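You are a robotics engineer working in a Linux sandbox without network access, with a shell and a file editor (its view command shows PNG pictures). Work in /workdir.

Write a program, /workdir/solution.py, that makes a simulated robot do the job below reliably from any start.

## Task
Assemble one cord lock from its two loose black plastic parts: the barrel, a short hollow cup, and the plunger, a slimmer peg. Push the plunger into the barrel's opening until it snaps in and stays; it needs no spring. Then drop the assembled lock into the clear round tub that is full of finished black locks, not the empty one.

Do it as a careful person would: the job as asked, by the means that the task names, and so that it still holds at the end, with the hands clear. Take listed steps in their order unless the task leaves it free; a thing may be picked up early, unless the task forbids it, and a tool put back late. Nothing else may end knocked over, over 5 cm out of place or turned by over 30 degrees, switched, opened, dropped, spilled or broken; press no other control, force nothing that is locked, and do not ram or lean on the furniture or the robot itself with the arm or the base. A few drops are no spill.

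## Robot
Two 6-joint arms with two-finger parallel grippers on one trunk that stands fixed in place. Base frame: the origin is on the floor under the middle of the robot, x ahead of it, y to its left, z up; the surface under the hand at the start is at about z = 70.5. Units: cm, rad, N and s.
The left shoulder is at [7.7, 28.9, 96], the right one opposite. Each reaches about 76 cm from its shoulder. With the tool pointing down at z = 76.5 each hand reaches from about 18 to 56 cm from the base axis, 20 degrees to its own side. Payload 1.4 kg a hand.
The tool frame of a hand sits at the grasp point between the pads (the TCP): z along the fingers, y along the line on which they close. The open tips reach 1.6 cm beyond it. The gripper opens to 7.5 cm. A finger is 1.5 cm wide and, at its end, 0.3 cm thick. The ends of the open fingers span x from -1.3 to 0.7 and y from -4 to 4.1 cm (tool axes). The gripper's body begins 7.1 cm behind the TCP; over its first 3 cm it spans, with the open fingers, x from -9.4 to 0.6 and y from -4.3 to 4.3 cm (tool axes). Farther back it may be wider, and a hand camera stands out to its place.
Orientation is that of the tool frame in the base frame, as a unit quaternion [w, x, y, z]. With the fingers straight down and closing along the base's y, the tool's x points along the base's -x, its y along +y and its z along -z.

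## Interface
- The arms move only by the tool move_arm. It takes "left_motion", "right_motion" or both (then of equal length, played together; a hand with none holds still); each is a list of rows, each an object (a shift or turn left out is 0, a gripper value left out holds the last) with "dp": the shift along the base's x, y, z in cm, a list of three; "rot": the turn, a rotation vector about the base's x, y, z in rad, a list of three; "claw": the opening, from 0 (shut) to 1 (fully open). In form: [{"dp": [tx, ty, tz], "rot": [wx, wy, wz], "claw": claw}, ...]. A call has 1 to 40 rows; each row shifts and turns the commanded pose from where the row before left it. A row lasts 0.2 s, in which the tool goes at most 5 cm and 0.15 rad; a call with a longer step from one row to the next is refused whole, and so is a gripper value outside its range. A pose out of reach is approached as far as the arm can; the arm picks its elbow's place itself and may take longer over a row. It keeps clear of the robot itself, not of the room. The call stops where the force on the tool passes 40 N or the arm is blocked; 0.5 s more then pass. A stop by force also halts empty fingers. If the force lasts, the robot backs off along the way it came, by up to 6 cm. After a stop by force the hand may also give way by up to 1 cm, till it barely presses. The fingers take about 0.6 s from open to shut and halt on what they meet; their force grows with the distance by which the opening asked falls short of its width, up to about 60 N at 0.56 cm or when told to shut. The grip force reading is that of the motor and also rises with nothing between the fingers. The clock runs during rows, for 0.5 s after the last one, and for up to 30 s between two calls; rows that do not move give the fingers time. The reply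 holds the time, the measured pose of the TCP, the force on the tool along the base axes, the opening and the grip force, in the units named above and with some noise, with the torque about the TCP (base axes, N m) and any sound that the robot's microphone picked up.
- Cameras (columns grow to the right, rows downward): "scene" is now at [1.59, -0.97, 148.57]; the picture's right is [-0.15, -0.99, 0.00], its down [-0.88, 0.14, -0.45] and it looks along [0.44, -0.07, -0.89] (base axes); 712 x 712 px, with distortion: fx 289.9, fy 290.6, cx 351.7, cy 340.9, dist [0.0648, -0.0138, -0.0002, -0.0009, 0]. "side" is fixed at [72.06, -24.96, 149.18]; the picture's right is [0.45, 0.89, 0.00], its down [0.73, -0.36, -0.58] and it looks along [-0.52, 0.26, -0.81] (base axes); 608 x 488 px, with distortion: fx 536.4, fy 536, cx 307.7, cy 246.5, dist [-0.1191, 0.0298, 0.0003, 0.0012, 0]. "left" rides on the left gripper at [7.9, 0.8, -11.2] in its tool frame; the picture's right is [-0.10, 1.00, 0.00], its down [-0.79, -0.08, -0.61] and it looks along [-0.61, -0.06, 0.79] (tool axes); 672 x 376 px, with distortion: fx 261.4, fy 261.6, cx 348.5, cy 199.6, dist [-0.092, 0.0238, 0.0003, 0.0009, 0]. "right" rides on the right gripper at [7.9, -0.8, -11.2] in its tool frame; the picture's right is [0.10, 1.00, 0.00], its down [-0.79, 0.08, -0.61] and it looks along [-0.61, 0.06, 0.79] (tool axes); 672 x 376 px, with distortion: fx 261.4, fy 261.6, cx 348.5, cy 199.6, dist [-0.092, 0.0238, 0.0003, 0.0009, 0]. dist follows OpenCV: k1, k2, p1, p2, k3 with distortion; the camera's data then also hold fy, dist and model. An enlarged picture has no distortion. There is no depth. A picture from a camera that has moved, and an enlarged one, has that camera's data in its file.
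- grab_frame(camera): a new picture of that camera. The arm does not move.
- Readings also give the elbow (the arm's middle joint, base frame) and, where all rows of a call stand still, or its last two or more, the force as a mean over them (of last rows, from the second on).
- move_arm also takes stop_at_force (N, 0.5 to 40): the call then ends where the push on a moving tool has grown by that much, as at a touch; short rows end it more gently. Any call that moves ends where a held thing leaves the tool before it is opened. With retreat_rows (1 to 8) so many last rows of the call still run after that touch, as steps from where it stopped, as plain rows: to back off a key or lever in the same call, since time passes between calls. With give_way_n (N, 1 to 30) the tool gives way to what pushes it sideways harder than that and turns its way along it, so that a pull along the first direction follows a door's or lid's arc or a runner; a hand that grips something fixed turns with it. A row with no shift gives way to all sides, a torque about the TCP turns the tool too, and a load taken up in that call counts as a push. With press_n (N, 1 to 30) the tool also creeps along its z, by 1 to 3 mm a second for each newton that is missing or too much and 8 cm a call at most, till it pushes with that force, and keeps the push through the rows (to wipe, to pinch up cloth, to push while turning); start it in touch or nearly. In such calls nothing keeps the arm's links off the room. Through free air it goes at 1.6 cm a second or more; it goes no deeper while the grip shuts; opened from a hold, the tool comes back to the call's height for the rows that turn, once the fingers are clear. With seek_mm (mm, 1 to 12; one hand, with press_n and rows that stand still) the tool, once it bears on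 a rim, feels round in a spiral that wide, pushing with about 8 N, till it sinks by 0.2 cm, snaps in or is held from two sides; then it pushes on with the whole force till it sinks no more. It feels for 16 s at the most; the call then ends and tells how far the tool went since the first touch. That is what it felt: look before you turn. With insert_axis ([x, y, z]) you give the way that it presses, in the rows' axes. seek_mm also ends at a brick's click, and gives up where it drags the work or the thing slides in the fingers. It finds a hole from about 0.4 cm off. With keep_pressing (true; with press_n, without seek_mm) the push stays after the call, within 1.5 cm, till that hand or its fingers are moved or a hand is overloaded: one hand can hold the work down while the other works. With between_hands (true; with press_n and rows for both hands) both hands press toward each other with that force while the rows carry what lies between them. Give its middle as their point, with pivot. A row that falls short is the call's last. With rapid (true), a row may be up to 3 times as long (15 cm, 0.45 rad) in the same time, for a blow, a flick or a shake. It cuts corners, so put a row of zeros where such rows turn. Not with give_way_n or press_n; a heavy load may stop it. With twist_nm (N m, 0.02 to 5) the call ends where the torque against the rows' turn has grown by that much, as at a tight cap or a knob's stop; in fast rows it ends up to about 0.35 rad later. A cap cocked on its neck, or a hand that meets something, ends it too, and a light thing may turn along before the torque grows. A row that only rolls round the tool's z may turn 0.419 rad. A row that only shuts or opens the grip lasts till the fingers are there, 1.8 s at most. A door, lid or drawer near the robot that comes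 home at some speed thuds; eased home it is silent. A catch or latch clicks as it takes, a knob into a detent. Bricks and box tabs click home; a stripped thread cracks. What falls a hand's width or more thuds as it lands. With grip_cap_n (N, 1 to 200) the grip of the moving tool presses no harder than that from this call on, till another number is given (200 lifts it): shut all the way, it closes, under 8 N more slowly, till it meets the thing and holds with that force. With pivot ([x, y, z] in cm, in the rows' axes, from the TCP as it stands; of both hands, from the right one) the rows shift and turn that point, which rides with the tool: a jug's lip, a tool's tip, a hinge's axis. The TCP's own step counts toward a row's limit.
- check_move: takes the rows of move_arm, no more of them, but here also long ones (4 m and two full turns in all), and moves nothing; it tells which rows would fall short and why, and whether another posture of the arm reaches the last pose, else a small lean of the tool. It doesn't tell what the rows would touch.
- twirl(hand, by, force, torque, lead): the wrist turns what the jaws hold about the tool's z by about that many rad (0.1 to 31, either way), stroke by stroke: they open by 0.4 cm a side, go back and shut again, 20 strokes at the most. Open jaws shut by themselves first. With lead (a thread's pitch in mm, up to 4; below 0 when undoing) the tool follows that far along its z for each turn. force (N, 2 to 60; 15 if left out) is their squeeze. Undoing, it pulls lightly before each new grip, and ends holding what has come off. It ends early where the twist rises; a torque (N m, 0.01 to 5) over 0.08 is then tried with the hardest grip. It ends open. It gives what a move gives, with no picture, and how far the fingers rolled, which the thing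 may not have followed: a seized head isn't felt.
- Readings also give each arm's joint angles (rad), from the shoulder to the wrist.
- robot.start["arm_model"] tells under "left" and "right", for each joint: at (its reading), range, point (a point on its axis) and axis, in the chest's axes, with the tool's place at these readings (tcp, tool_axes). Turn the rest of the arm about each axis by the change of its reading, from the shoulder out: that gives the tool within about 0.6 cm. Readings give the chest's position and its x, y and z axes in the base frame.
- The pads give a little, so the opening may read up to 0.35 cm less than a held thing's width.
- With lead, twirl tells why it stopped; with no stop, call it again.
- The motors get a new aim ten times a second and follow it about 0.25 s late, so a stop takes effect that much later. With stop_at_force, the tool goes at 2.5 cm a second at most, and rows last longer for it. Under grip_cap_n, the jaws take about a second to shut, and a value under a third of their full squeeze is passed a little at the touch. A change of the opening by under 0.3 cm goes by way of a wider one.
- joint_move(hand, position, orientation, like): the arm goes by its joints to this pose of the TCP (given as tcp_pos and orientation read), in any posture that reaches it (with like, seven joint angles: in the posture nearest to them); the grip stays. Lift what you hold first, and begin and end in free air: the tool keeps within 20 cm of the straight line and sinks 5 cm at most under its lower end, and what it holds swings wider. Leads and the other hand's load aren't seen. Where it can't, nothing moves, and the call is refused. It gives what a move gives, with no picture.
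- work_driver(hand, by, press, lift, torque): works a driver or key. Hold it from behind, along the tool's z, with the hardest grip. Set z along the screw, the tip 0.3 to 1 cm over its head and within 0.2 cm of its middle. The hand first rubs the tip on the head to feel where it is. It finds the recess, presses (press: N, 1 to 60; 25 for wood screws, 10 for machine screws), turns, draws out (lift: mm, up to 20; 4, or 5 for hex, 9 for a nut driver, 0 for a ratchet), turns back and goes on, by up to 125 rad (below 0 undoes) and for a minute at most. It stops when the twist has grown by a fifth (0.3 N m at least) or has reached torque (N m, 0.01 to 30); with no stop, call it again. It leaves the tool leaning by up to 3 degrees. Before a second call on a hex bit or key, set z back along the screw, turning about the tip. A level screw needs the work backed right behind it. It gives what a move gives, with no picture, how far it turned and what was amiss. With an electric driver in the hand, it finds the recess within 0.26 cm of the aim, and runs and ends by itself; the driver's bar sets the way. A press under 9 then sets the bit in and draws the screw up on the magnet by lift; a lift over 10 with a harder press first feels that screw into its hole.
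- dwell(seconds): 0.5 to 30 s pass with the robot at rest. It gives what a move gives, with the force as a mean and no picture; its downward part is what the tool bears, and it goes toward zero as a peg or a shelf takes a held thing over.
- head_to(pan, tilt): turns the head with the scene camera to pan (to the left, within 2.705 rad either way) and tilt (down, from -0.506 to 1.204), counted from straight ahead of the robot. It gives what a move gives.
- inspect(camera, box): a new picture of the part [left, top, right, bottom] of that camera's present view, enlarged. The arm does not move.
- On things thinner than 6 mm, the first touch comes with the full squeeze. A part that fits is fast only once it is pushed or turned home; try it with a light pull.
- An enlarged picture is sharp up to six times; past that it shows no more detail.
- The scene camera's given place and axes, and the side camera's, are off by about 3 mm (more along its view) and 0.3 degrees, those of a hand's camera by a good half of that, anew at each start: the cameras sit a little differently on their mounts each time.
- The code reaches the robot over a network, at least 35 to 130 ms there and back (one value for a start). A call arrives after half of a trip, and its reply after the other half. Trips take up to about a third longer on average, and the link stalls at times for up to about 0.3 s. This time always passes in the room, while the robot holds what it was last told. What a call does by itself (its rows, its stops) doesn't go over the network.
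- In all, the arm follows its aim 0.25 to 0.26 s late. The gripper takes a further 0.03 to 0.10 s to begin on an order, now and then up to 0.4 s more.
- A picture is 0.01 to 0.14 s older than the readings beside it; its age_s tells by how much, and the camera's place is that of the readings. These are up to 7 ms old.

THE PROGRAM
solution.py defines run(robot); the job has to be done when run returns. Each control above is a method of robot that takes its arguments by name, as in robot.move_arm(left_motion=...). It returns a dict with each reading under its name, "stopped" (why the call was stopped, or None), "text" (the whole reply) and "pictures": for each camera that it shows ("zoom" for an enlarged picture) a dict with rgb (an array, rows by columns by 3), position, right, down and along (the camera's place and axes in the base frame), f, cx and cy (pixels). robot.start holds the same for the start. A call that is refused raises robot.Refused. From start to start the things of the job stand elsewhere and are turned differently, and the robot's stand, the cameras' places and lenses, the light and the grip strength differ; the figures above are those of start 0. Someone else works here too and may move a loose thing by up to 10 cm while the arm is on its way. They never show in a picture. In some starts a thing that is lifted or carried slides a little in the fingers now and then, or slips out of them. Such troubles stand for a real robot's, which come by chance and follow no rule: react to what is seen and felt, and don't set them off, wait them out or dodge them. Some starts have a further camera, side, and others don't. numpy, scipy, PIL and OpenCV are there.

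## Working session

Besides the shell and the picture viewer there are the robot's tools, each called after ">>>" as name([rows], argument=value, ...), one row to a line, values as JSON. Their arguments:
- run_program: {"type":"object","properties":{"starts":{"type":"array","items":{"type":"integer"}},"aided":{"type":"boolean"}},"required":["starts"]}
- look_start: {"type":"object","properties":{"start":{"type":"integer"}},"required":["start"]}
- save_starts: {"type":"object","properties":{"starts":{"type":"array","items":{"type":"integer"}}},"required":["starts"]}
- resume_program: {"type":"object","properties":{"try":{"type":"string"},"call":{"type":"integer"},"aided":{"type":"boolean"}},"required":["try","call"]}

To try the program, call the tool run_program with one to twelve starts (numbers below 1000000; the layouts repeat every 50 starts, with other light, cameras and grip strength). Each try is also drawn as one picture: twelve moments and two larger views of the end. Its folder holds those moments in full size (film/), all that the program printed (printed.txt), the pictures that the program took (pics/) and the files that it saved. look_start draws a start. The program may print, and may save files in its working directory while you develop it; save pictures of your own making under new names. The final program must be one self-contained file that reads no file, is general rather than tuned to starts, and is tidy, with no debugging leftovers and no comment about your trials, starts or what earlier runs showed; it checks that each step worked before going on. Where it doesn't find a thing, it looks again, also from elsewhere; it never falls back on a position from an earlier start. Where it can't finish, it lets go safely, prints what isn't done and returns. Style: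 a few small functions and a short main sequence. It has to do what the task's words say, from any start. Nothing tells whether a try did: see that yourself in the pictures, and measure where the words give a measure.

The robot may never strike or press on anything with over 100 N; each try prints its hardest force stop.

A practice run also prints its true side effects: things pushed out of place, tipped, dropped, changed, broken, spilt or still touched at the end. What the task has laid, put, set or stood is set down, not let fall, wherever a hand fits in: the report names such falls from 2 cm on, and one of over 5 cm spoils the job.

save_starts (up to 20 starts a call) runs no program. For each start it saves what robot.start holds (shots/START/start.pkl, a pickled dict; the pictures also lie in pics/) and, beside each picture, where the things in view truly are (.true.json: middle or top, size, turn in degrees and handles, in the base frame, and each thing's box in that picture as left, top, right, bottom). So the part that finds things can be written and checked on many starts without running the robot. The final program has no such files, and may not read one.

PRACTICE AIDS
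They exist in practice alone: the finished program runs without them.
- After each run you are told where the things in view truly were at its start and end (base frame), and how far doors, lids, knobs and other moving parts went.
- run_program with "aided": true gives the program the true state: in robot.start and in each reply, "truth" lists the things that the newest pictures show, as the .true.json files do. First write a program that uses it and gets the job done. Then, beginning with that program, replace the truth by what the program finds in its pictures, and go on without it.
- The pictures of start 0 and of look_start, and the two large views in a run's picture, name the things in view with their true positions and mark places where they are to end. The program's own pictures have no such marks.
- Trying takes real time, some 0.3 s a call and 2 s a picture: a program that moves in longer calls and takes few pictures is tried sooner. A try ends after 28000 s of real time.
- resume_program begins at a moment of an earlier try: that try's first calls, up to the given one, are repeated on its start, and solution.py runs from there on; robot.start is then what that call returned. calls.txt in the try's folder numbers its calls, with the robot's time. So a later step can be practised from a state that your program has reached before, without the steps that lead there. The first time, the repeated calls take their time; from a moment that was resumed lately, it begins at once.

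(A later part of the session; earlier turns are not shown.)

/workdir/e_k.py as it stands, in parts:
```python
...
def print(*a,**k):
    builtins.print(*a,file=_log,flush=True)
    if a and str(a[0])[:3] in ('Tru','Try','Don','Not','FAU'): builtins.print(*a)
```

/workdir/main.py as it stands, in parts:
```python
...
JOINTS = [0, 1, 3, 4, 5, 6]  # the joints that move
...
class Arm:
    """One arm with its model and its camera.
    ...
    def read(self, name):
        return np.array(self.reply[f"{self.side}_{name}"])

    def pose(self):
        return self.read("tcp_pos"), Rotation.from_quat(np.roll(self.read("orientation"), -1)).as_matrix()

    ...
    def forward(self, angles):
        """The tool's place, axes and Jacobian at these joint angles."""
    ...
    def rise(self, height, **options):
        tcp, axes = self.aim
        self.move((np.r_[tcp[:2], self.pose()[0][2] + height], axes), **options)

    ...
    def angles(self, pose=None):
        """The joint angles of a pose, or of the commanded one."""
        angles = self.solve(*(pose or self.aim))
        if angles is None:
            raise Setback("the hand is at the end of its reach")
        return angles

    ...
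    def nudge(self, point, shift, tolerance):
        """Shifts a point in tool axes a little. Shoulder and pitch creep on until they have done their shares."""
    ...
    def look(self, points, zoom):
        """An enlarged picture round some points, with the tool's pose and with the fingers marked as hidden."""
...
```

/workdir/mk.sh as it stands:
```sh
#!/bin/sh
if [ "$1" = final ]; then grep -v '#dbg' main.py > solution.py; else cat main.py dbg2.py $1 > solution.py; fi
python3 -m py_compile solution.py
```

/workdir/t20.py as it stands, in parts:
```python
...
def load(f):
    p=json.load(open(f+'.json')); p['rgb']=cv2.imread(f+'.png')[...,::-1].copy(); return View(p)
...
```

>>> run_program(starts=[7177,7096,7201,7205,7208], aided=true)

```text
start 7177: the program ran to its end; ended at 94 s after 89 calls; force stops 0; side effects: none; picture: runs/075_start7177/film.png
truly, at the start (base frame, cm): lock barrel middle [55.4, 1.5, 71.2], turned -158.0 degrees; tub of cord locks middle [42.8, -10.9, 73.8], turned -116.0 degrees; bag of springs middle [45.4, -40.2, 71.7]
truly, at the end (base frame, cm): lock barrel middle [55.4, 1.5, 71.2], turned -158.0 degrees; tub of cord locks middle [42.8, -10.9, 73.8], turned -116.0 degrees; lock plunger middle [64.5, 0.0, 71.2], turned -90.0 degrees; empty clear tub middle [66.2, -15.5, 73.8], turned -90.0 degrees; kitchen scale middle [75.5, -33.5, 71.4], turned -90.0 degrees; bag of springs middle [45.4, -40.2, 71.7]; kitchen scale tare button middle [66.9, -39.0, 72.4], slid to -0.0 (shut 0.0, open 0.2); tally count key middle [50.6, -62.7, 72.6], slid to -0.0 (shut 0.0, open 0.2); tally counter middle [52.0, -63.5, 71.5], turned -90.0 degrees
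truly, parts that move: tally count key slides from 0 (shut) to 2 (open) mm: -0 at the start, -0 to -0 on the way, -0 at the end; tally reset key slides from 0 (shut) to 2 (open) mm: -0 at the start, -0 to -0 on the way, -0 at the end; kitchen scale tare button slides from 0 (shut) to 2 (open) mm: -0 at the start, -0 to -0 on the way, -0 at the end; lock spring coils slides from 0 (shut) to 7 (open) mm: 0 at the start, 0 to 0 on the way, 0 at the end
J off [-0.01 -0.11  0.22] 0.25 err [ 1 -5  4 -1 -3 -1] moved [0.05 0.05 0.05 0.05 0.05] [0.02 0.03 0.03]
J off [ 0.02 -0.25  0.74] 0.78 err [  2 -17  11  -2  -3   0] moved [0.02 0.02 0.02 0.02 0.01] [-0.01  0.01  0.  ]
J off [-0.25  0.11 -0.49] 0.56 err [ 1 -1 19 -9  2 -1] moved [0.04 0.04 0.03 0.03 0.03] [ 0.    0.03 -0.01]
J off [ 0.18 -0.13  0.92] 0.94 err [  1 -19   9  -1   0  -1] moved [0.08 0.08 0.08 0.07 0.07] [-0.03  0.02 -0.06]
J off [-0.36  0.18 -0.64] 0.75 err [ 1 -2 23 -9  0 -1] moved [0.19 0.2  0.21 0.22 0.24] [-0.07  0.05 -0.22]

start 7096: the program ran to its end; ended at 105 s after 90 calls; force stops 0; side effects: none; picture: runs/075_start7096/film.png
truly, at the start (base frame, cm): lock barrel middle [61.5, 14.8, 71.2], turned -138.0 degrees; tub of cord locks middle [34.2, -15.7, 73.8], turned 91.0 degrees; empty clear tub middle [61.2, -15.5, 73.8], turned -90.0 degrees; lock plunger middle [59.5, 0.0, 71.2], turned -90.0 degrees; bag of springs middle [40.4, -40.2, 71.7]
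truly, at the end (base frame, cm): lock barrel middle [61.5, 14.8, 71.2], turned -138.0 degrees; tub of cord locks middle [34.2, -15.7, 73.8], turned 91.0 degrees; lock plunger middle [59.5, 0.0, 71.2], turned -90.0 degrees; empty clear tub middle [61.2, -15.5, 73.8], turned -90.0 degrees; bag of springs middle [40.4, -40.2, 71.7]; kitchen scale middle [70.5, -33.5, 71.4], turned -90.0 degrees; tally count key middle [45.6, -62.7, 72.6], slid to -0.0 (shut 0.0, open 0.2); tally counter middle [47.0, -63.5, 71.5], turned -90.0 degrees; kitchen scale tare button middle [61.9, -39.0, 72.4], slid to -0.0 (shut 0.0, open 0.2)
truly, parts that move: tally count key slides from 0 (shut) to 2 (open) mm: -0 at the start, -0 to -0 on the way, -0 at the end; tally reset key slides from 0 (shut) to 2 (open) mm: -0 at the start, -0 to -0 on the way, -0 at the end; lock spring coils slides from 0 (shut) to 7 (open) mm: 0 at the start, 0 to 0 on the way, 0 at the end; kitchen scale tare button slides from 0 (shut) to 2 (open) mm: -0 at the start, -0 to -0 on the way, -0 at the end
J off [-0.41  0.07 -0.68] 0.80 err [ 3  6  9 -1 -2 -1] moved [0.01 0.02 0.02 0.03 0.03] [-0.01 -0.01 -0.03]
J off [ 0.03 -0.18  0.84] 0.86 err [  1 -25  21  -9  -2   0] moved [0.06 0.07 0.07 0.07 0.06] [-0.04 -0.05 -0.01]
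J off [-0.36  0.09 -0.59] 0.70 err [ 3 11 -4 10  3 -1] moved [0.08 0.08 0.08 0.08 0.08] [-0.05 -0.06  0.01]
J off [ 0.34 -0.22  1.33] 1.39 err [  1 -25   3  -1   0  -1] moved [0.01 0.03 0.05 0.07 0.1 ] [ 0.02 -0.03  0.09]
J off [-0.31  0.12 -0.45] 0.56 err [ 1 -2 19 -8  0 -1] moved [0.05 0.06 0.06 0.05 0.06] [-0.02 -0.02 -0.05]

start 7201: the program ran to its end; ended at 96 s after 88 calls; force stops 0; side effects: none; picture: runs/075_start7201/film.png
truly, at the start (base frame, cm): lock barrel middle [66.6, 3.7, 71.2], turned 132.0 degrees; tub of cord locks middle [41.3, -19.6, 73.8], turned -46.0 degrees; lock plunger middle [64.5, -5.0, 71.2], turned -90.0 degrees; bag of springs middle [45.4, -45.2, 71.7]
truly, at the end (base frame, cm): lock barrel middle [66.6, 3.7, 71.2], turned 132.0 degrees; tub of cord locks middle [41.3, -19.6, 73.8], turned -46.0 degrees; lock plunger middle [64.5, -5.0, 71.2], turned -90.0 degrees; empty clear tub middle [66.2, -20.5, 73.8], turned -90.0 degrees; kitchen scale middle [75.5, -38.5, 71.4], turned -90.0 degrees; bag of springs middle [45.4, -45.2, 71.7]; kitchen scale tare button middle [66.9, -44.0, 72.4], slid to -0.0 (shut 0.0, open 0.2); tally count key middle [50.6, -67.7, 72.6], slid to -0.0 (shut 0.0, open 0.2); tally counter middle [52.0, -68.5, 71.5], turned -90.0 degrees
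truly, parts that move: tally count key slides from 0 (shut) to 2 (open) mm: -0 at the start, -0 to -0 on the way, -0 at the end; tally reset key slides from 0 (shut) to 2 (open) mm: -0 at the start, -0 to -0 on the way, -0 at the end; kitchen scale tare button slides from 0 (shut) to 2 (open) mm: -0 at the start, -0 to -0 on the way, -0 at the end; lock spring coils slides from 0 (shut) to 7 (open) mm: 0 at the start, 0 to 0 on the way, 0 at the end
J off [-0.14 -0.   -0.15] 0.20 err [  1  -6  20 -17   2  -5] moved [0.02 0.02 0.02 0.05 0.05] [ 0.03 -0.02  0.03]
J off [ 0.23 -0.16  1.2 ] 1.23 err [  1 -25  11  -7   1  -5] moved [0.02 0.03 0.04 0.04 0.04] [0.01 0.01 0.04]
J off [-0.26 -0.02 -0.45] 0.52 err [ 4  8 -1  1  7 -3] moved [0.12 0.12 0.12 0.11 0.11] [-0.07 -0.09  0.01]
J off [ 0.18 -0.03  0.96] 0.98 err [ -1 -24  20 -10   5  -3] moved [0.09 0.09 0.09 0.09 0.09] [ 0.06  0.06 -0.01]
J off [-0.03 -0.14  0.19] 0.24 err [ 3 -3  0 -1  5 -3] moved [0.18 0.18 0.19 0.2  0.21] [ 0.   -0.15  0.14]

start 7205: the program ran to its end; ended at 100 s after 97 calls; force stops 0; side effects: none; picture: runs/075_start7205/film.png
truly, at the start (base frame, cm): lock barrel middle [47.0, 4.2, 71.2], turned -146.0 degrees; tub of cord locks middle [31.4, -17.3, 73.8], turned 167.0 degrees; bag of springs middle [35.4, -45.2, 71.7]; empty clear tub middle [56.2, -20.5, 73.8], turned -90.0 degrees; lock plunger middle [54.5, -5.0, 71.2], turned -90.0 degrees; kitchen scale tare button middle [56.9, -44.0, 72.4], slid to -0.0 (shut 0.0, open 0.2)
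truly, at the end (base frame, cm): lock barrel middle [47.0, 4.2, 71.2], turned -146.0 degrees; tub of cord locks middle [31.4, -17.3, 73.8], turned 167.0 degrees; lock plunger middle [54.5, -5.0, 71.2], turned -90.0 degrees; empty clear tub middle [56.2, -20.5, 73.8], turned -90.0 degrees; bag of springs middle [35.4, -45.2, 71.7]; kitchen scale middle [65.5, -38.5, 71.4], turned -90.0 degrees; tally count key middle [40.6, -67.7, 72.6], slid to -0.0 (shut 0.0, open 0.2); tally counter middle [42.0, -68.5, 71.5], turned -90.0 degrees; kitchen scale tare button middle [56.9, -44.0, 72.4], slid to -0.0 (shut 0.0, open 0.2)
truly, parts that move: kitchen scale tare button slides from 0 (shut) to 2 (open) mm: -0 at the start, -0 to -0 on the way, -0 at the end; tally count key slides from 0 (shut) to 2 (open) mm: -0 at the start, -0 to -0 on the way, -0 at the end; tally reset key slides from 0 (shut) to 2 (open) mm: -0 at the start, -0 to -0 on the way, -0 at the end; lock spring coils slides from 0 (shut) to 7 (open) mm: 0 at the start, 0 to 0 on the way, 0 at the end
J off [-0.06  0.02 -0.15] 0.16 err [ 0 -1 10 -8 -3 -4] moved [0.03 0.03 0.03 0.03 0.03] [-0.01  0.01 -0.03]
J off [ 0.29 -0.25  0.98] 1.05 err [  0 -15  -5   7  -2  -4] moved [0.04 0.04 0.05 0.06 0.07] [ 0.01 -0.01  0.07]
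J off [-0.09  0.12 -0.76] 0.77 err [ 0 15 -4 -3  0 -4] moved [0.02 0.02 0.02 0.02 0.02] [ 0.01 -0.02  0.01]
J off [ 0.29 -0.25  1.07] 1.14 err [  0 -20   2   0  -2  -4] moved [0.01 0.02 0.03 0.05 0.08] [ 0.03 -0.02  0.07]
J off [-0.21  0.17 -0.79] 0.83 err [ 0 15  0 -1 -2 -4] moved [0.02 0.02 0.02 0.02 0.03] [-0.02 -0.02 -0.01]

start 7208: the program ran to its end; ended at 88 s after 82 calls; force stops 0; side effects: none; picture: runs/075_start7208/film.png
truly, at the start (base frame, cm): lock barrel middle [55.1, 14.3, 71.2], turned -124.0 degrees; tub of cord locks middle [39.1, -15.5, 73.8], turned -92.0 degrees; bag of springs middle [45.4, -40.2, 71.7]
truly, at the end (base frame, cm): lock barrel middle [55.1, 14.3, 71.2], turned -124.0 degrees; tub of cord locks middle [39.1, -15.5, 73.8], turned -92.0 degrees; lock plunger middle [64.5, 0.0, 71.2], turned -90.0 degrees; empty clear tub middle [66.2, -15.5, 73.8], turned -90.0 degrees; kitchen scale middle [75.5, -33.5, 71.4], turned -90.0 degrees; bag of springs middle [45.4, -40.2, 71.7]; kitchen scale tare button middle [66.9, -39.0, 72.4], slid to -0.0 (shut 0.0, open 0.2); tally count key middle [50.6, -62.7, 72.6], slid to -0.0 (shut 0.0, open 0.2); tally counter middle [52.0, -63.5, 71.5], turned -90.0 degrees
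truly, parts that move: tally count key slides from 0 (shut) to 2 (open) mm: -0 at the start, -0 to -0 on the way, -0 at the end; tally reset key slides from 0 (shut) to 2 (open) mm: -0 at the start, -0 to -0 on the way, -0 at the end; lock spring coils slides from 0 (shut) to 7 (open) mm: 0 at the start, 0 to 0 on the way, 0 at the end; kitchen scale tare button slides from 0 (shut) to 2 (open) mm: -0 at the start, -0 to -0 on the way, -0 at the end
J off [ 0.23 -0.26  1.  ] 1.06 err [  2 -16   2   0  -4  -2] moved [0.   0.   0.01 0.01 0.01] [ 0.   -0.01  0.01]
J off [ 0.18 -0.17  0.91] 0.94 err [  0 -12  -5   7  -4  -2] moved [0.01 0.01 0.01 0.01 0.02] [-0.02  0.    0.01]
J off [-0.15  0.08 -0.66] 0.68 err [ 0  9  4 -8  2 -2] moved [0.01 0.01 0.01 0.01 0.02] [ 0.01 -0.01 -0.01]
J off [ 0.4  -0.28  1.25] 1.34 err [  0 -22   9 -13  -1  -2] moved [0.43 0.37 0.39 0.4  0.4 ] [ 0.13 -0.1   0.37]
J off [ 0.32 -0.16  0.83] 0.91 err [  0 -10  -5   0  -1  -2] moved [0.01 0.01 0.01 0.01 0.01] [-0.01 -0.01  0.  ]
```

```bash
cd /workdir && cat > e_j.py <<'E'
class Stop(Exception): pass
_move=Arm.move
def move(self,*p,claw=None,**k):
    if claw==0 and not p:
        R=[]
        for rep in range(9):
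            t0=self.pose()[0]; err=self.angles()-self.read('joint angles')[JOINTS]; out=[]
            _move(self,self.forward(self.angles()-err/2)[:2],wait=0); t1=self.pose()[0]
            for i in range(2):
                _move(self,wait=6); out.append(self.pose()[0]-t1)
            R.append((np.linalg.norm(t1-t0),np.linalg.norm(out,axis=1).max()))
            self.nudge(self.tip,np.array([[0,0,.5],[.3,0,-.4],[-.3,.1,.3],[0,0,-.3]][rep%4]),np.array([.06,.06]))
        print('J relax',np.array(R).T)
        raise Stop
    return _move(self,*p,claw=claw,**k)
Arm.move=move
_run=run
def run(robot):
    try: _run(robot)
    except Stop: pass
E
./mk.sh e_j.py
```

```text
(no output)
```

>>> run_program(starts=[7177,7096,7201,7208], aided=true)

```text
start 7177: the program ran to its end; ended at 141 s after 140 calls; force stops 0; side effects: none; picture: runs/076_start7177/film.png
truly, at the start (base frame, cm): lock barrel middle [55.4, 1.5, 71.2], turned -158.0 degrees; tub of cord locks middle [42.8, -10.9, 73.8], turned -116.0 degrees; bag of springs middle [45.4, -40.2, 71.7]
truly, at the end (base frame, cm): lock barrel middle [55.4, 1.5, 71.2], turned -158.0 degrees; tub of cord locks middle [42.8, -10.9, 73.8], turned -116.0 degrees; lock plunger middle [64.5, 0.0, 71.2], turned -90.0 degrees; empty clear tub middle [66.2, -15.5, 73.8], turned -90.0 degrees; kitchen scale middle [75.5, -33.5, 71.4], turned -90.0 degrees; bag of springs middle [45.4, -40.2, 71.7]; kitchen scale tare button middle [66.9, -39.0, 72.4], slid to -0.0 (shut 0.0, open 0.2); tally count key middle [50.6, -62.7, 72.6], slid to -0.0 (shut 0.0, open 0.2); tally counter middle [52.0, -63.5, 71.5], turned -90.0 degrees
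truly, parts that move: tally count key slides from 0 (shut) to 2 (open) mm: -0 at the start, -0 to -0 on the way, -0 at the end; tally reset key slides from 0 (shut) to 2 (open) mm: -0 at the start, -0 to -0 on the way, -0 at the end; kitchen scale tare button slides from 0 (shut) to 2 (open) mm: -0 at the start, -0 to -0 on the way, -0 at the end; lock spring coils slides from 0 (shut) to 7 (open) mm: 0 at the start, 0 to 0 on the way, 0 at the end
J relax [[0.68 0.57 0.05 0.29 0.23 0.3  0.01 0.21 0.62]
 [0.01 0.02 0.01 0.71 0.04 0.03 0.02 0.05 0.26]]

start 7096: the program ran to its end; ended at 143 s after 124 calls; force stops 0; side effects: none; picture: runs/076_start7096/film.png
truly, at the start (base frame, cm): lock barrel middle [61.5, 14.8, 71.2], turned -138.0 degrees; tub of cord locks middle [34.2, -15.7, 73.8], turned 91.0 degrees; empty clear tub middle [61.2, -15.5, 73.8], turned -90.0 degrees; lock plunger middle [59.5, 0.0, 71.2], turned -90.0 degrees; bag of springs middle [40.4, -40.2, 71.7]
truly, at the end (base frame, cm): lock barrel middle [61.5, 14.8, 71.2], turned -138.0 degrees; tub of cord locks middle [34.2, -15.7, 73.8], turned 91.0 degrees; lock plunger middle [59.5, 0.0, 71.2], turned -90.0 degrees; empty clear tub middle [61.2, -15.5, 73.8], turned -90.0 degrees; bag of springs middle [40.4, -40.2, 71.7]; kitchen scale middle [70.5, -33.5, 71.4], turned -90.0 degrees; tally count key middle [45.6, -62.7, 72.6], slid to -0.0 (shut 0.0, open 0.2); tally counter middle [47.0, -63.5, 71.5], turned -90.0 degrees; kitchen scale tare button middle [61.9, -39.0, 72.4], slid to -0.0 (shut 0.0, open 0.2)
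truly, parts that move: tally count key slides from 0 (shut) to 2 (open) mm: -0 at the start, -0 to -0 on the way, -0 at the end; tally reset key slides from 0 (shut) to 2 (open) mm: -0 at the start, -0 to -0 on the way, -0 at the end; kitchen scale tare button slides from 0 (shut) to 2 (open) mm: -0 at the start, -0 to -0 on the way, -0 at the end; lock spring coils slides from 0 (shut) to 7 (open) mm: 0 at the start, 0 to 0 on the way, 0 at the end
J relax [[0.2  0.24 0.05 0.38 0.16 0.09 0.41 0.23 0.13]
 [0.02 0.02 0.02 0.24 0.16 0.14 0.03 0.06 0.21]]

start 7201: the program ran to its end; ended at 139 s after 131 calls; force stops 0; side effects: none; picture: runs/076_start7201/film.png
truly, at the start (base frame, cm): lock barrel middle [66.6, 3.7, 71.2], turned 132.0 degrees; tub of cord locks middle [41.3, -19.6, 73.8], turned -46.0 degrees; lock plunger middle [64.5, -5.0, 71.2], turned -90.0 degrees; bag of springs middle [45.4, -45.2, 71.7]
truly, at the end (base frame, cm): lock barrel middle [66.6, 3.7, 71.2], turned 132.0 degrees; tub of cord locks middle [41.3, -19.6, 73.8], turned -46.0 degrees; lock plunger middle [64.5, -5.0, 71.2], turned -90.0 degrees; empty clear tub middle [66.2, -20.5, 73.8], turned -90.0 degrees; kitchen scale middle [75.5, -38.5, 71.4], turned -90.0 degrees; bag of springs middle [45.4, -45.2, 71.7]; kitchen scale tare button middle [66.9, -44.0, 72.4], slid to -0.0 (shut 0.0, open 0.2); tally count key middle [50.6, -67.7, 72.6], slid to -0.0 (shut 0.0, open 0.2); tally counter middle [52.0, -68.5, 71.5], turned -90.0 degrees
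truly, parts that move: tally count key slides from 0 (shut) to 2 (open) mm: -0 at the start, -0 to -0 on the way, -0 at the end; tally reset key slides from 0 (shut) to 2 (open) mm: -0 at the start, -0 to -0 on the way, -0 at the end; kitchen scale tare button slides from 0 (shut) to 2 (open) mm: -0 at the start, -0 to -0 on the way, -0 at the end; lock spring coils slides from 0 (shut) to 7 (open) mm: 0 at the start, 0 to 0 on the way, 0 at the end
J relax [[0.09 0.13 0.03 0.08 0.36 0.09 0.34 0.12 0.07]
 [0.02 0.1  0.02 0.08 0.04 0.03 0.07 0.01 0.02]]

start 7208: the program ran to its end; ended at 125 s after 117 calls; force stops 0; side effects: none; picture: runs/076_start7208/film.png
truly, at the start (base frame, cm): lock barrel middle [55.1, 14.3, 71.2], turned -124.0 degrees; tub of cord locks middle [39.1, -15.5, 73.8], turned -92.0 degrees; bag of springs middle [45.4, -40.2, 71.7]
truly, at the end (base frame, cm): lock barrel middle [55.1, 14.3, 71.2], turned -124.0 degrees; tub of cord locks middle [39.1, -15.5, 73.8], turned -92.0 degrees; lock plunger middle [64.5, 0.0, 71.2], turned -90.0 degrees; empty clear tub middle [66.2, -15.5, 73.8], turned -90.0 degrees; kitchen scale middle [75.5, -33.5, 71.4], turned -90.0 degrees; bag of springs middle [45.4, -40.2, 71.7]; kitchen scale tare button middle [66.9, -39.0, 72.4], slid to -0.0 (shut 0.0, open 0.2); tally count key middle [50.6, -62.7, 72.6], slid to -0.0 (shut 0.0, open 0.2); tally counter middle [52.0, -63.5, 71.5], turned -90.0 degrees
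truly, parts that move: tally count key slides from 0 (shut) to 2 (open) mm: -0 at the start, -0 to -0 on the way, -0 at the end; tally reset key slides from 0 (shut) to 2 (open) mm: -0 at the start, -0 to -0 on the way, -0 at the end; lock spring coils slides from 0 (shut) to 7 (open) mm: 0 at the start, 0 to 0 on the way, 0 at the end; kitchen scale tare button slides from 0 (shut) to 2 (open) mm: -0 at the start, -0 to -0 on the way, -0 at the end
J relax [[0.23 0.15 0.05 0.32 0.08 0.24 0.13 0.17 0.13]
 [0.04 0.04 0.01 0.04 0.01 0.05 0.38 0.04 0.02]]
```

```bash
cd /workdir && cat > e_j.py <<'E'
class Stop(Exception): pass
_move=Arm.move
def move(self,*p,claw=None,**k):
    if claw==0 and not p:
        R=[]; self.held=None; self.rise(3)
        rng=np.random.default_rng(1)
        for rep in range(20):
            self.nudge(self.tip,rng.normal(0,.1,3)+np.array([[0,0,.3],[.2,0,-.3],[-.2,.1,.3],[0,0,-.3]][rep%4]),np.array([.06,.06]))
            self.look(self.pose()[0],5) if rep<0 else None
            P=[self.pose()[0]]
            for c,w in ((None,1),(None,10),(.14,1),(.33,3),(.14,1),(.33,1)):
                _move(self,claw=c,wait=w); P.append(self.pose()[0])
            R.append(np.linalg.norm(np.diff(P,axis=0),axis=1))
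        np.save('R.npy',R)
        raise Stop
    return _move(self,*p,claw=claw,**k)
Arm.move=move
_run=run
def run(robot):
    try: _run(robot)
    except Stop: pass
E
./mk.sh e_j.py
```

```text
(no output)
```

>>> run_program(starts=[7177,7096,7201,7208,7205,7221], aided=true)

```text
start 7177: the program ran to its end; ended at 308 s after 303 calls; force stops 0; side effects: none; picture: runs/077_start7177/film.png
truly, at the start (base frame, cm): lock barrel middle [55.4, 1.5, 71.2], turned -158.0 degrees; tub of cord locks middle [42.8, -10.9, 73.8], turned -116.0 degrees; bag of springs middle [45.4, -40.2, 71.7]
truly, at the end (base frame, cm): lock barrel middle [55.4, 1.5, 71.2], turned -158.0 degrees; tub of cord locks middle [42.8, -10.9, 73.8], turned -116.0 degrees; lock plunger middle [64.5, 0.0, 71.2], turned -90.0 degrees; empty clear tub middle [66.2, -15.5, 73.8], turned -90.0 degrees; kitchen scale middle [75.5, -33.5, 71.4], turned -90.0 degrees; bag of springs middle [45.4, -40.2, 71.7]; kitchen scale tare button middle [66.9, -39.0, 72.4], slid to -0.0 (shut 0.0, open 0.2); tally count key middle [50.6, -62.7, 72.6], slid to -0.0 (shut 0.0, open 0.2); tally counter middle [52.0, -63.5, 71.5], turned -90.0 degrees
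truly, parts that move: tally count key slides from 0 (shut) to 2 (open) mm: -0 at the start, -0 to -0 on the way, -0 at the end; tally reset key slides from 0 (shut) to 2 (open) mm: -0 at the start, -0 to -0 on the way, -0 at the end; kitchen scale tare button slides from 0 (shut) to 2 (open) mm: -0 at the start, -0 to -0 on the way, -0 at the end; lock spring coils slides from 0 (shut) to 7 (open) mm: 0 at the start, 0 to 0 on the way, 0 at the end

start 7096: the program ran to its end; ended at 344 s after 301 calls; force stops 0; side effects: none; picture: runs/077_start7096/film.png
truly, at the start (base frame, cm): lock barrel middle [61.5, 14.8, 71.2], turned -138.0 degrees; tub of cord locks middle [34.2, -15.7, 73.8], turned 91.0 degrees; empty clear tub middle [61.2, -15.5, 73.8], turned -90.0 degrees; lock plunger middle [59.5, 0.0, 71.2], turned -90.0 degrees; bag of springs middle [40.4, -40.2, 71.7]
truly, at the end (base frame, cm): lock barrel middle [61.5, 14.8, 71.2], turned -138.0 degrees; tub of cord locks middle [34.2, -15.7, 73.8], turned 91.0 degrees; lock plunger middle [59.5, 0.0, 71.2], turned -90.0 degrees; empty clear tub middle [61.2, -15.5, 73.8], turned -90.0 degrees; bag of springs middle [40.4, -40.2, 71.7]; kitchen scale middle [70.5, -33.5, 71.4], turned -90.0 degrees; tally count key middle [45.6, -62.7, 72.6], slid to -0.0 (shut 0.0, open 0.2); tally counter middle [47.0, -63.5, 71.5], turned -90.0 degrees; kitchen scale tare button middle [61.9, -39.0, 72.4], slid to -0.0 (shut 0.0, open 0.2)
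truly, parts that move: tally count key slides from 0 (shut) to 2 (open) mm: -0 at the start, -0 to -0 on the way, -0 at the end; tally reset key slides from 0 (shut) to 2 (open) mm: -0 at the start, -0 to -0 on the way, -0 at the end; lock spring coils slides from 0 (shut) to 7 (open) mm: 0 at the start, 0 to 0 on the way, 0 at the end; kitchen scale tare button slides from 0 (shut) to 2 (open) mm: -0 at the start, -0 to -0 on the way, -0 at the end

start 7201: the program ran to its end; ended at 350 s after 351 calls; force stops 0; side effects: none; picture: runs/077_start7201/film.png
truly, at the start (base frame, cm): lock barrel middle [66.6, 3.7, 71.2], turned 132.0 degrees; tub of cord locks middle [41.3, -19.6, 73.8], turned -46.0 degrees; lock plunger middle [64.5, -5.0, 71.2], turned -90.0 degrees; bag of springs middle [45.4, -45.2, 71.7]
truly, at the end (base frame, cm): lock barrel middle [66.6, 3.7, 71.2], turned 132.0 degrees; tub of cord locks middle [41.3, -19.6, 73.8], turned -46.0 degrees; lock plunger middle [64.5, -5.0, 71.2], turned -90.0 degrees; empty clear tub middle [66.2, -20.5, 73.8], turned -90.0 degrees; kitchen scale middle [75.5, -38.5, 71.4], turned -90.0 degrees; bag of springs middle [45.4, -45.2, 71.7]; kitchen scale tare button middle [66.9, -44.0, 72.4], slid to -0.0 (shut 0.0, open 0.2); tally count key middle [50.6, -67.7, 72.6], slid to -0.0 (shut 0.0, open 0.2); tally counter middle [52.0, -68.5, 71.5], turned -90.0 degrees
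truly, parts that move: tally count key slides from 0 (shut) to 2 (open) mm: -0 at the start, -0 to -0 on the way, -0 at the end; tally reset key slides from 0 (shut) to 2 (open) mm: -0 at the start, -0 to -0 on the way, -0 at the end; kitchen scale tare button slides from 0 (shut) to 2 (open) mm: -0 at the start, -0 to -0 on the way, -0 at the end; lock spring coils slides from 0 (shut) to 7 (open) mm: 0 at the start, 0 to 0 on the way, 0 at the end

start 7208: the program ran to its end; ended at 292 s after 270 calls; force stops 0; side effects: none; picture: runs/077_start7208/film.png
truly, at the start (base frame, cm): lock barrel middle [55.1, 14.3, 71.2], turned -124.0 degrees; tub of cord locks middle [39.1, -15.5, 73.8], turned -92.0 degrees; bag of springs middle [45.4, -40.2, 71.7]
truly, at the end (base frame, cm): lock barrel middle [55.1, 14.3, 71.2], turned -124.0 degrees; tub of cord locks middle [39.1, -15.5, 73.8], turned -92.0 degrees; lock plunger middle [64.5, 0.0, 71.2], turned -90.0 degrees; empty clear tub middle [66.2, -15.5, 73.8], turned -90.0 degrees; kitchen scale middle [75.5, -33.5, 71.4], turned -90.0 degrees; bag of springs middle [45.4, -40.2, 71.7]; kitchen scale tare button middle [66.9, -39.0, 72.4], slid to -0.0 (shut 0.0, open 0.2); tally count key middle [50.6, -62.7, 72.6], slid to -0.0 (shut 0.0, open 0.2); tally counter middle [52.0, -63.5, 71.5], turned -90.0 degrees
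truly, parts that move: tally count key slides from 0 (shut) to 2 (open) mm: -0 at the start, -0 to -0 on the way, -0 at the end; tally reset key slides from 0 (shut) to 2 (open) mm: -0 at the start, -0 to -0 on the way, -0 at the end; lock spring coils slides from 0 (shut) to 7 (open) mm: 0 at the start, 0 to 0 on the way, 0 at the end; kitchen scale tare button slides from 0 (shut) to 2 (open) mm: -0 at the start, -0 to -0 on the way, -0 at the end

start 7205: the program ran to its end; ended at 342 s after 335 calls; force stops 0; side effects: none; picture: runs/077_start7205/film.png
truly, at the start (base frame, cm): lock barrel middle [47.0, 4.2, 71.2], turned -146.0 degrees; tub of cord locks middle [31.4, -17.3, 73.8], turned 167.0 degrees; bag of springs middle [35.4, -45.2, 71.7]; empty clear tub middle [56.2, -20.5, 73.8], turned -90.0 degrees; lock plunger middle [54.5, -5.0, 71.2], turned -90.0 degrees; kitchen scale tare button middle [56.9, -44.0, 72.4], slid to -0.0 (shut 0.0, open 0.2)
truly, at the end (base frame, cm): lock barrel middle [47.0, 4.2, 71.2], turned -146.0 degrees; tub of cord locks middle [31.4, -17.3, 73.8], turned 167.0 degrees; lock plunger middle [54.5, -5.0, 71.2], turned -90.0 degrees; empty clear tub middle [56.2, -20.5, 73.8], turned -90.0 degrees; bag of springs middle [35.4, -45.2, 71.7]; tally count key middle [40.6, -67.7, 72.6], slid to -0.0 (shut 0.0, open 0.2); kitchen scale middle [65.5, -38.5, 71.4], turned -90.0 degrees; tally counter middle [42.0, -68.5, 71.5], turned -90.0 degrees; kitchen scale tare button middle [56.9, -44.0, 72.4], slid to -0.0 (shut 0.0, open 0.2)
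truly, parts that move: kitchen scale tare button slides from 0 (shut) to 2 (open) mm: -0 at the start, -0 to -0 on the way, -0 at the end; tally count key slides from 0 (shut) to 2 (open) mm: -0 at the start, -0 to -0 on the way, -0 at the end; tally reset key slides from 0 (shut) to 2 (open) mm: -0 at the start, -0 to -0 on the way, -0 at the end; lock spring coils slides from 0 (shut) to 7 (open) mm: 0 at the start, 0 to 0 on the way, 0 at the end

start 7221: the program ran to its end; ended at 317 s after 301 calls; force stops 0; side effects: none; picture: runs/077_start7221/film.png
truly, at the start (base frame, cm): lock barrel middle [38.1, 10.9, 71.2], turned 77.0 degrees; tub of cord locks middle [40.0, -15.7, 73.8], turned -91.0 degrees; empty clear tub middle [56.2, -20.5, 73.8], turned -90.0 degrees; bag of springs middle [35.4, -45.2, 71.7]; lock plunger middle [54.5, -5.0, 71.2], turned -90.0 degrees; kitchen scale tare button middle [56.9, -44.0, 72.4], slid to -0.0 (shut 0.0, open 0.2); kitchen scale middle [65.5, -38.5, 71.4], turned -90.0 degrees
truly, at the end (base frame, cm): lock barrel middle [38.1, 10.9, 71.2], turned 77.0 degrees; tub of cord locks middle [40.0, -15.7, 73.8], turned -91.0 degrees; lock plunger middle [54.5, -5.0, 71.2], turned -90.0 degrees; empty clear tub middle [56.2, -20.5, 73.8], turned -90.0 degrees; bag of springs middle [35.4, -45.2, 71.7]; kitchen scale middle [65.5, -38.5, 71.4], turned -90.0 degrees; tally count key middle [40.6, -67.7, 72.6], slid to -0.0 (shut 0.0, open 0.2); tally counter middle [42.0, -68.5, 71.5], turned -90.0 degrees; kitchen scale tare button middle [56.9, -44.0, 72.4], slid to -0.0 (shut 0.0, open 0.2)
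truly, parts that move: kitchen scale tare button slides from 0 (shut) to 2 (open) mm: -0 at the start, -0 to -0 on the way, -0 at the end; tally count key slides from 0 (shut) to 2 (open) mm: -0 at the start, -0 to -0 on the way, -0 at the end; tally reset key slides from 0 (shut) to 2 (open) mm: -0 at the start, -0 to -0 on the way, -0 at the end; lock spring coils slides from 0 (shut) to 7 (open) mm: 0 at the start, 0 to 0 on the way, 0 at the end
```

```bash
cd /workdir && python3 - <<'E'
import glob,numpy as np
np.set_printoptions(precision=2,suppress=True,linewidth=200)
A=[]
for f in sorted(glob.glob('runs/077*/R.npy')):
    R=np.load(f); A.append(R); print(f,(R>.15).sum(0),R.max(0))
R=np.vstack(A); print(len(R)); print('>.1',(R>.1).mean(0),'>.2',(R>.2).mean(0),'>.3',(R>.3).mean(0))
print(R[R[:,1:].max(1)>.15])
E
```

```text
runs/077_start7096/R.npy [1 0 1 3 1 2] [0.16 0.04 0.51 0.47 0.24 0.33]
runs/077_start7177/R.npy [ 2  1 15 10 11 10] [0.5  0.2  1.54 1.25 1.4  1.72]
runs/077_start7201/R.npy [0 0 0 2 3 2] [0.11 0.14 0.09 0.3  0.33 0.34]
runs/077_start7205/R.npy [0 0 3 1 1 2] [0.08 0.05 0.34 0.15 0.16 0.28]
runs/077_start7208/R.npy [2 0 4 2 0 0] [0.21 0.05 0.25 0.51 0.09 0.04]
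runs/077_start7221/R.npy [0 0 6 1 2 2] [0.13 0.09 0.42 0.16 0.31 0.25]
120
>.1 [0.09 0.02 0.31 0.26 0.21 0.21] >.2 [0.03 0.01 0.17 0.14 0.12 0.12] >.3 [0.01 0.   0.11 0.12 0.09 0.07]
[[0.   0.01 0.14 0.47 0.01 0.21]
 [0.16 0.02 0.51 0.04 0.   0.  ]
 [0.05 0.01 0.14 0.45 0.12 0.33]
 [0.02 0.02 0.09 0.26 0.05 0.04]
 [0.07 0.02 0.03 0.05 0.24 0.02]
 [0.04 0.03 0.49 0.05 0.44 1.07]
 [0.   0.02 0.15 0.82 1.17 1.72]
 [0.05 0.02 0.05 0.02 0.19 0.43]
 [0.02 0.01 0.59 0.5  0.03 0.15]
 [0.01 0.2  0.19 0.08 0.26 0.06]
 [0.03 0.02 0.28 0.05 0.04 0.14]
 [0.03 0.02 1.54 0.03 0.01 0.  ]
 [0.08 0.01 0.88 0.59 0.07 0.44]
 [0.03 0.01 0.45 0.37 1.4  0.42]
 [0.01 0.05 0.22 0.96 0.05 0.02]
 [0.3  0.03 1.52 0.54 0.74 0.2 ]
 [0.   0.   0.04 0.15 0.74 0.12]
 [0.03 0.01 0.38 0.9  0.04 0.48]
 [0.01 0.02 0.07 0.02 0.6  0.25]
 [0.01 0.02 0.89 1.25 1.06 0.11]
 [0.06 0.03 0.55 0.87 0.32 0.68]
 [0.01 0.01 0.18 0.49 0.07 0.04]
 [0.5  0.05 0.54 0.06 0.75 0.05]
 [0.04 0.01 0.04 0.12 0.25 0.14]
 [0.04 0.04 0.05 0.05 0.33 0.09]
 [0.02 0.01 0.03 0.11 0.04 0.34]
 [0.02 0.03 0.04 0.27 0.07 0.09]
 [0.11 0.04 0.05 0.3  0.17 0.15]
 [0.02 0.03 0.04 0.03 0.02 0.17]
 [0.01 0.02 0.02 0.12 0.16 0.03]
 [0.01 0.01 0.34 0.1  0.04 0.02]
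 [0.01 0.02 0.25 0.06 0.03 0.03]
 [0.02 0.01 0.19 0.15 0.01 0.28]
 [0.04 0.02 0.07 0.51 0.01 0.03]
 [0.01 0.03 0.07 0.36 0.01 0.04]
 [0.01 0.01 0.24 0.05 0.01 0.02]
 [0.06 0.04 0.25 0.01 0.01 0.  ]
 [0.02 0.02 0.15 0.07 0.   0.  ]
 [0.02 0.02 0.16 0.1  0.01 0.  ]
 [0.02 0.02 0.19 0.12 0.01 0.01]
 [0.01 0.01 0.42 0.16 0.01 0.01]
 [0.11 0.01 0.18 0.01 0.09 0.03]
 [0.02 0.03 0.21 0.11 0.05 0.13]
 [0.12 0.02 0.29 0.11 0.01 0.04]
 [0.   0.01 0.05 0.1  0.2  0.16]
 [0.02 0.   0.14 0.04 0.13 0.25]
 [0.13 0.02 0.17 0.02 0.04 0.01]
 [0.02 0.02 0.1  0.04 0.31 0.02]]
```

```bash
cd /workdir && ls && cat mk.sh && wc -l main.py dbg2.py e_j.py final_v1.py
```

```text
__pycache__
an1.py
an2.py
an3.py
body.py
body_snap.py
clean.py
core.py
crop.py
dbg.py
dbg2.py
e_a.py
e_entry.py
e_f.py
e_j.py
e_k.py
e_step.py
e_w.py
e_x.py
final_candidate.py
final_v1.py
fit0.py
fit1.py
fits.pkl
g1.py
hd.py
heap.py
kin.py
layouts.json
lib0.py
lib1.py
main.py
main_v1.py
main_v2.py
main_v3.py
main_v4.py
main_v5.py
main_v6.py
main_v7.py
main_v8.py
mk.sh
mont.py
off.py
pics
rch.py
runs
seq.py
shots
solution.py
st.py
start0
stats_.py
summ.py
sv.py
t1.py
t10.py
t11.py
t12.py
t13.py
t14.py
t15.py
t2.py
t20.py
t21.pkl
t21.py
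t22.py
t23.py
t24.py
t25.pkl
t25.py
t26.py
t27.py
t3.py
t4.py
t5.py
t6.py
t7.py
t8.py
t9.py
tile.py
tips.py
todo.json
v
#!/bin/sh
if [ "$1" = final ]; then grep -v '#dbg' main.py > solution.py; else cat main.py dbg2.py $1 > solution.py; fi
python3 -m py_compile solution.py
 1001 main.py
   30 dbg2.py
   21 e_j.py
  966 final_v1.py
 2018 total
```

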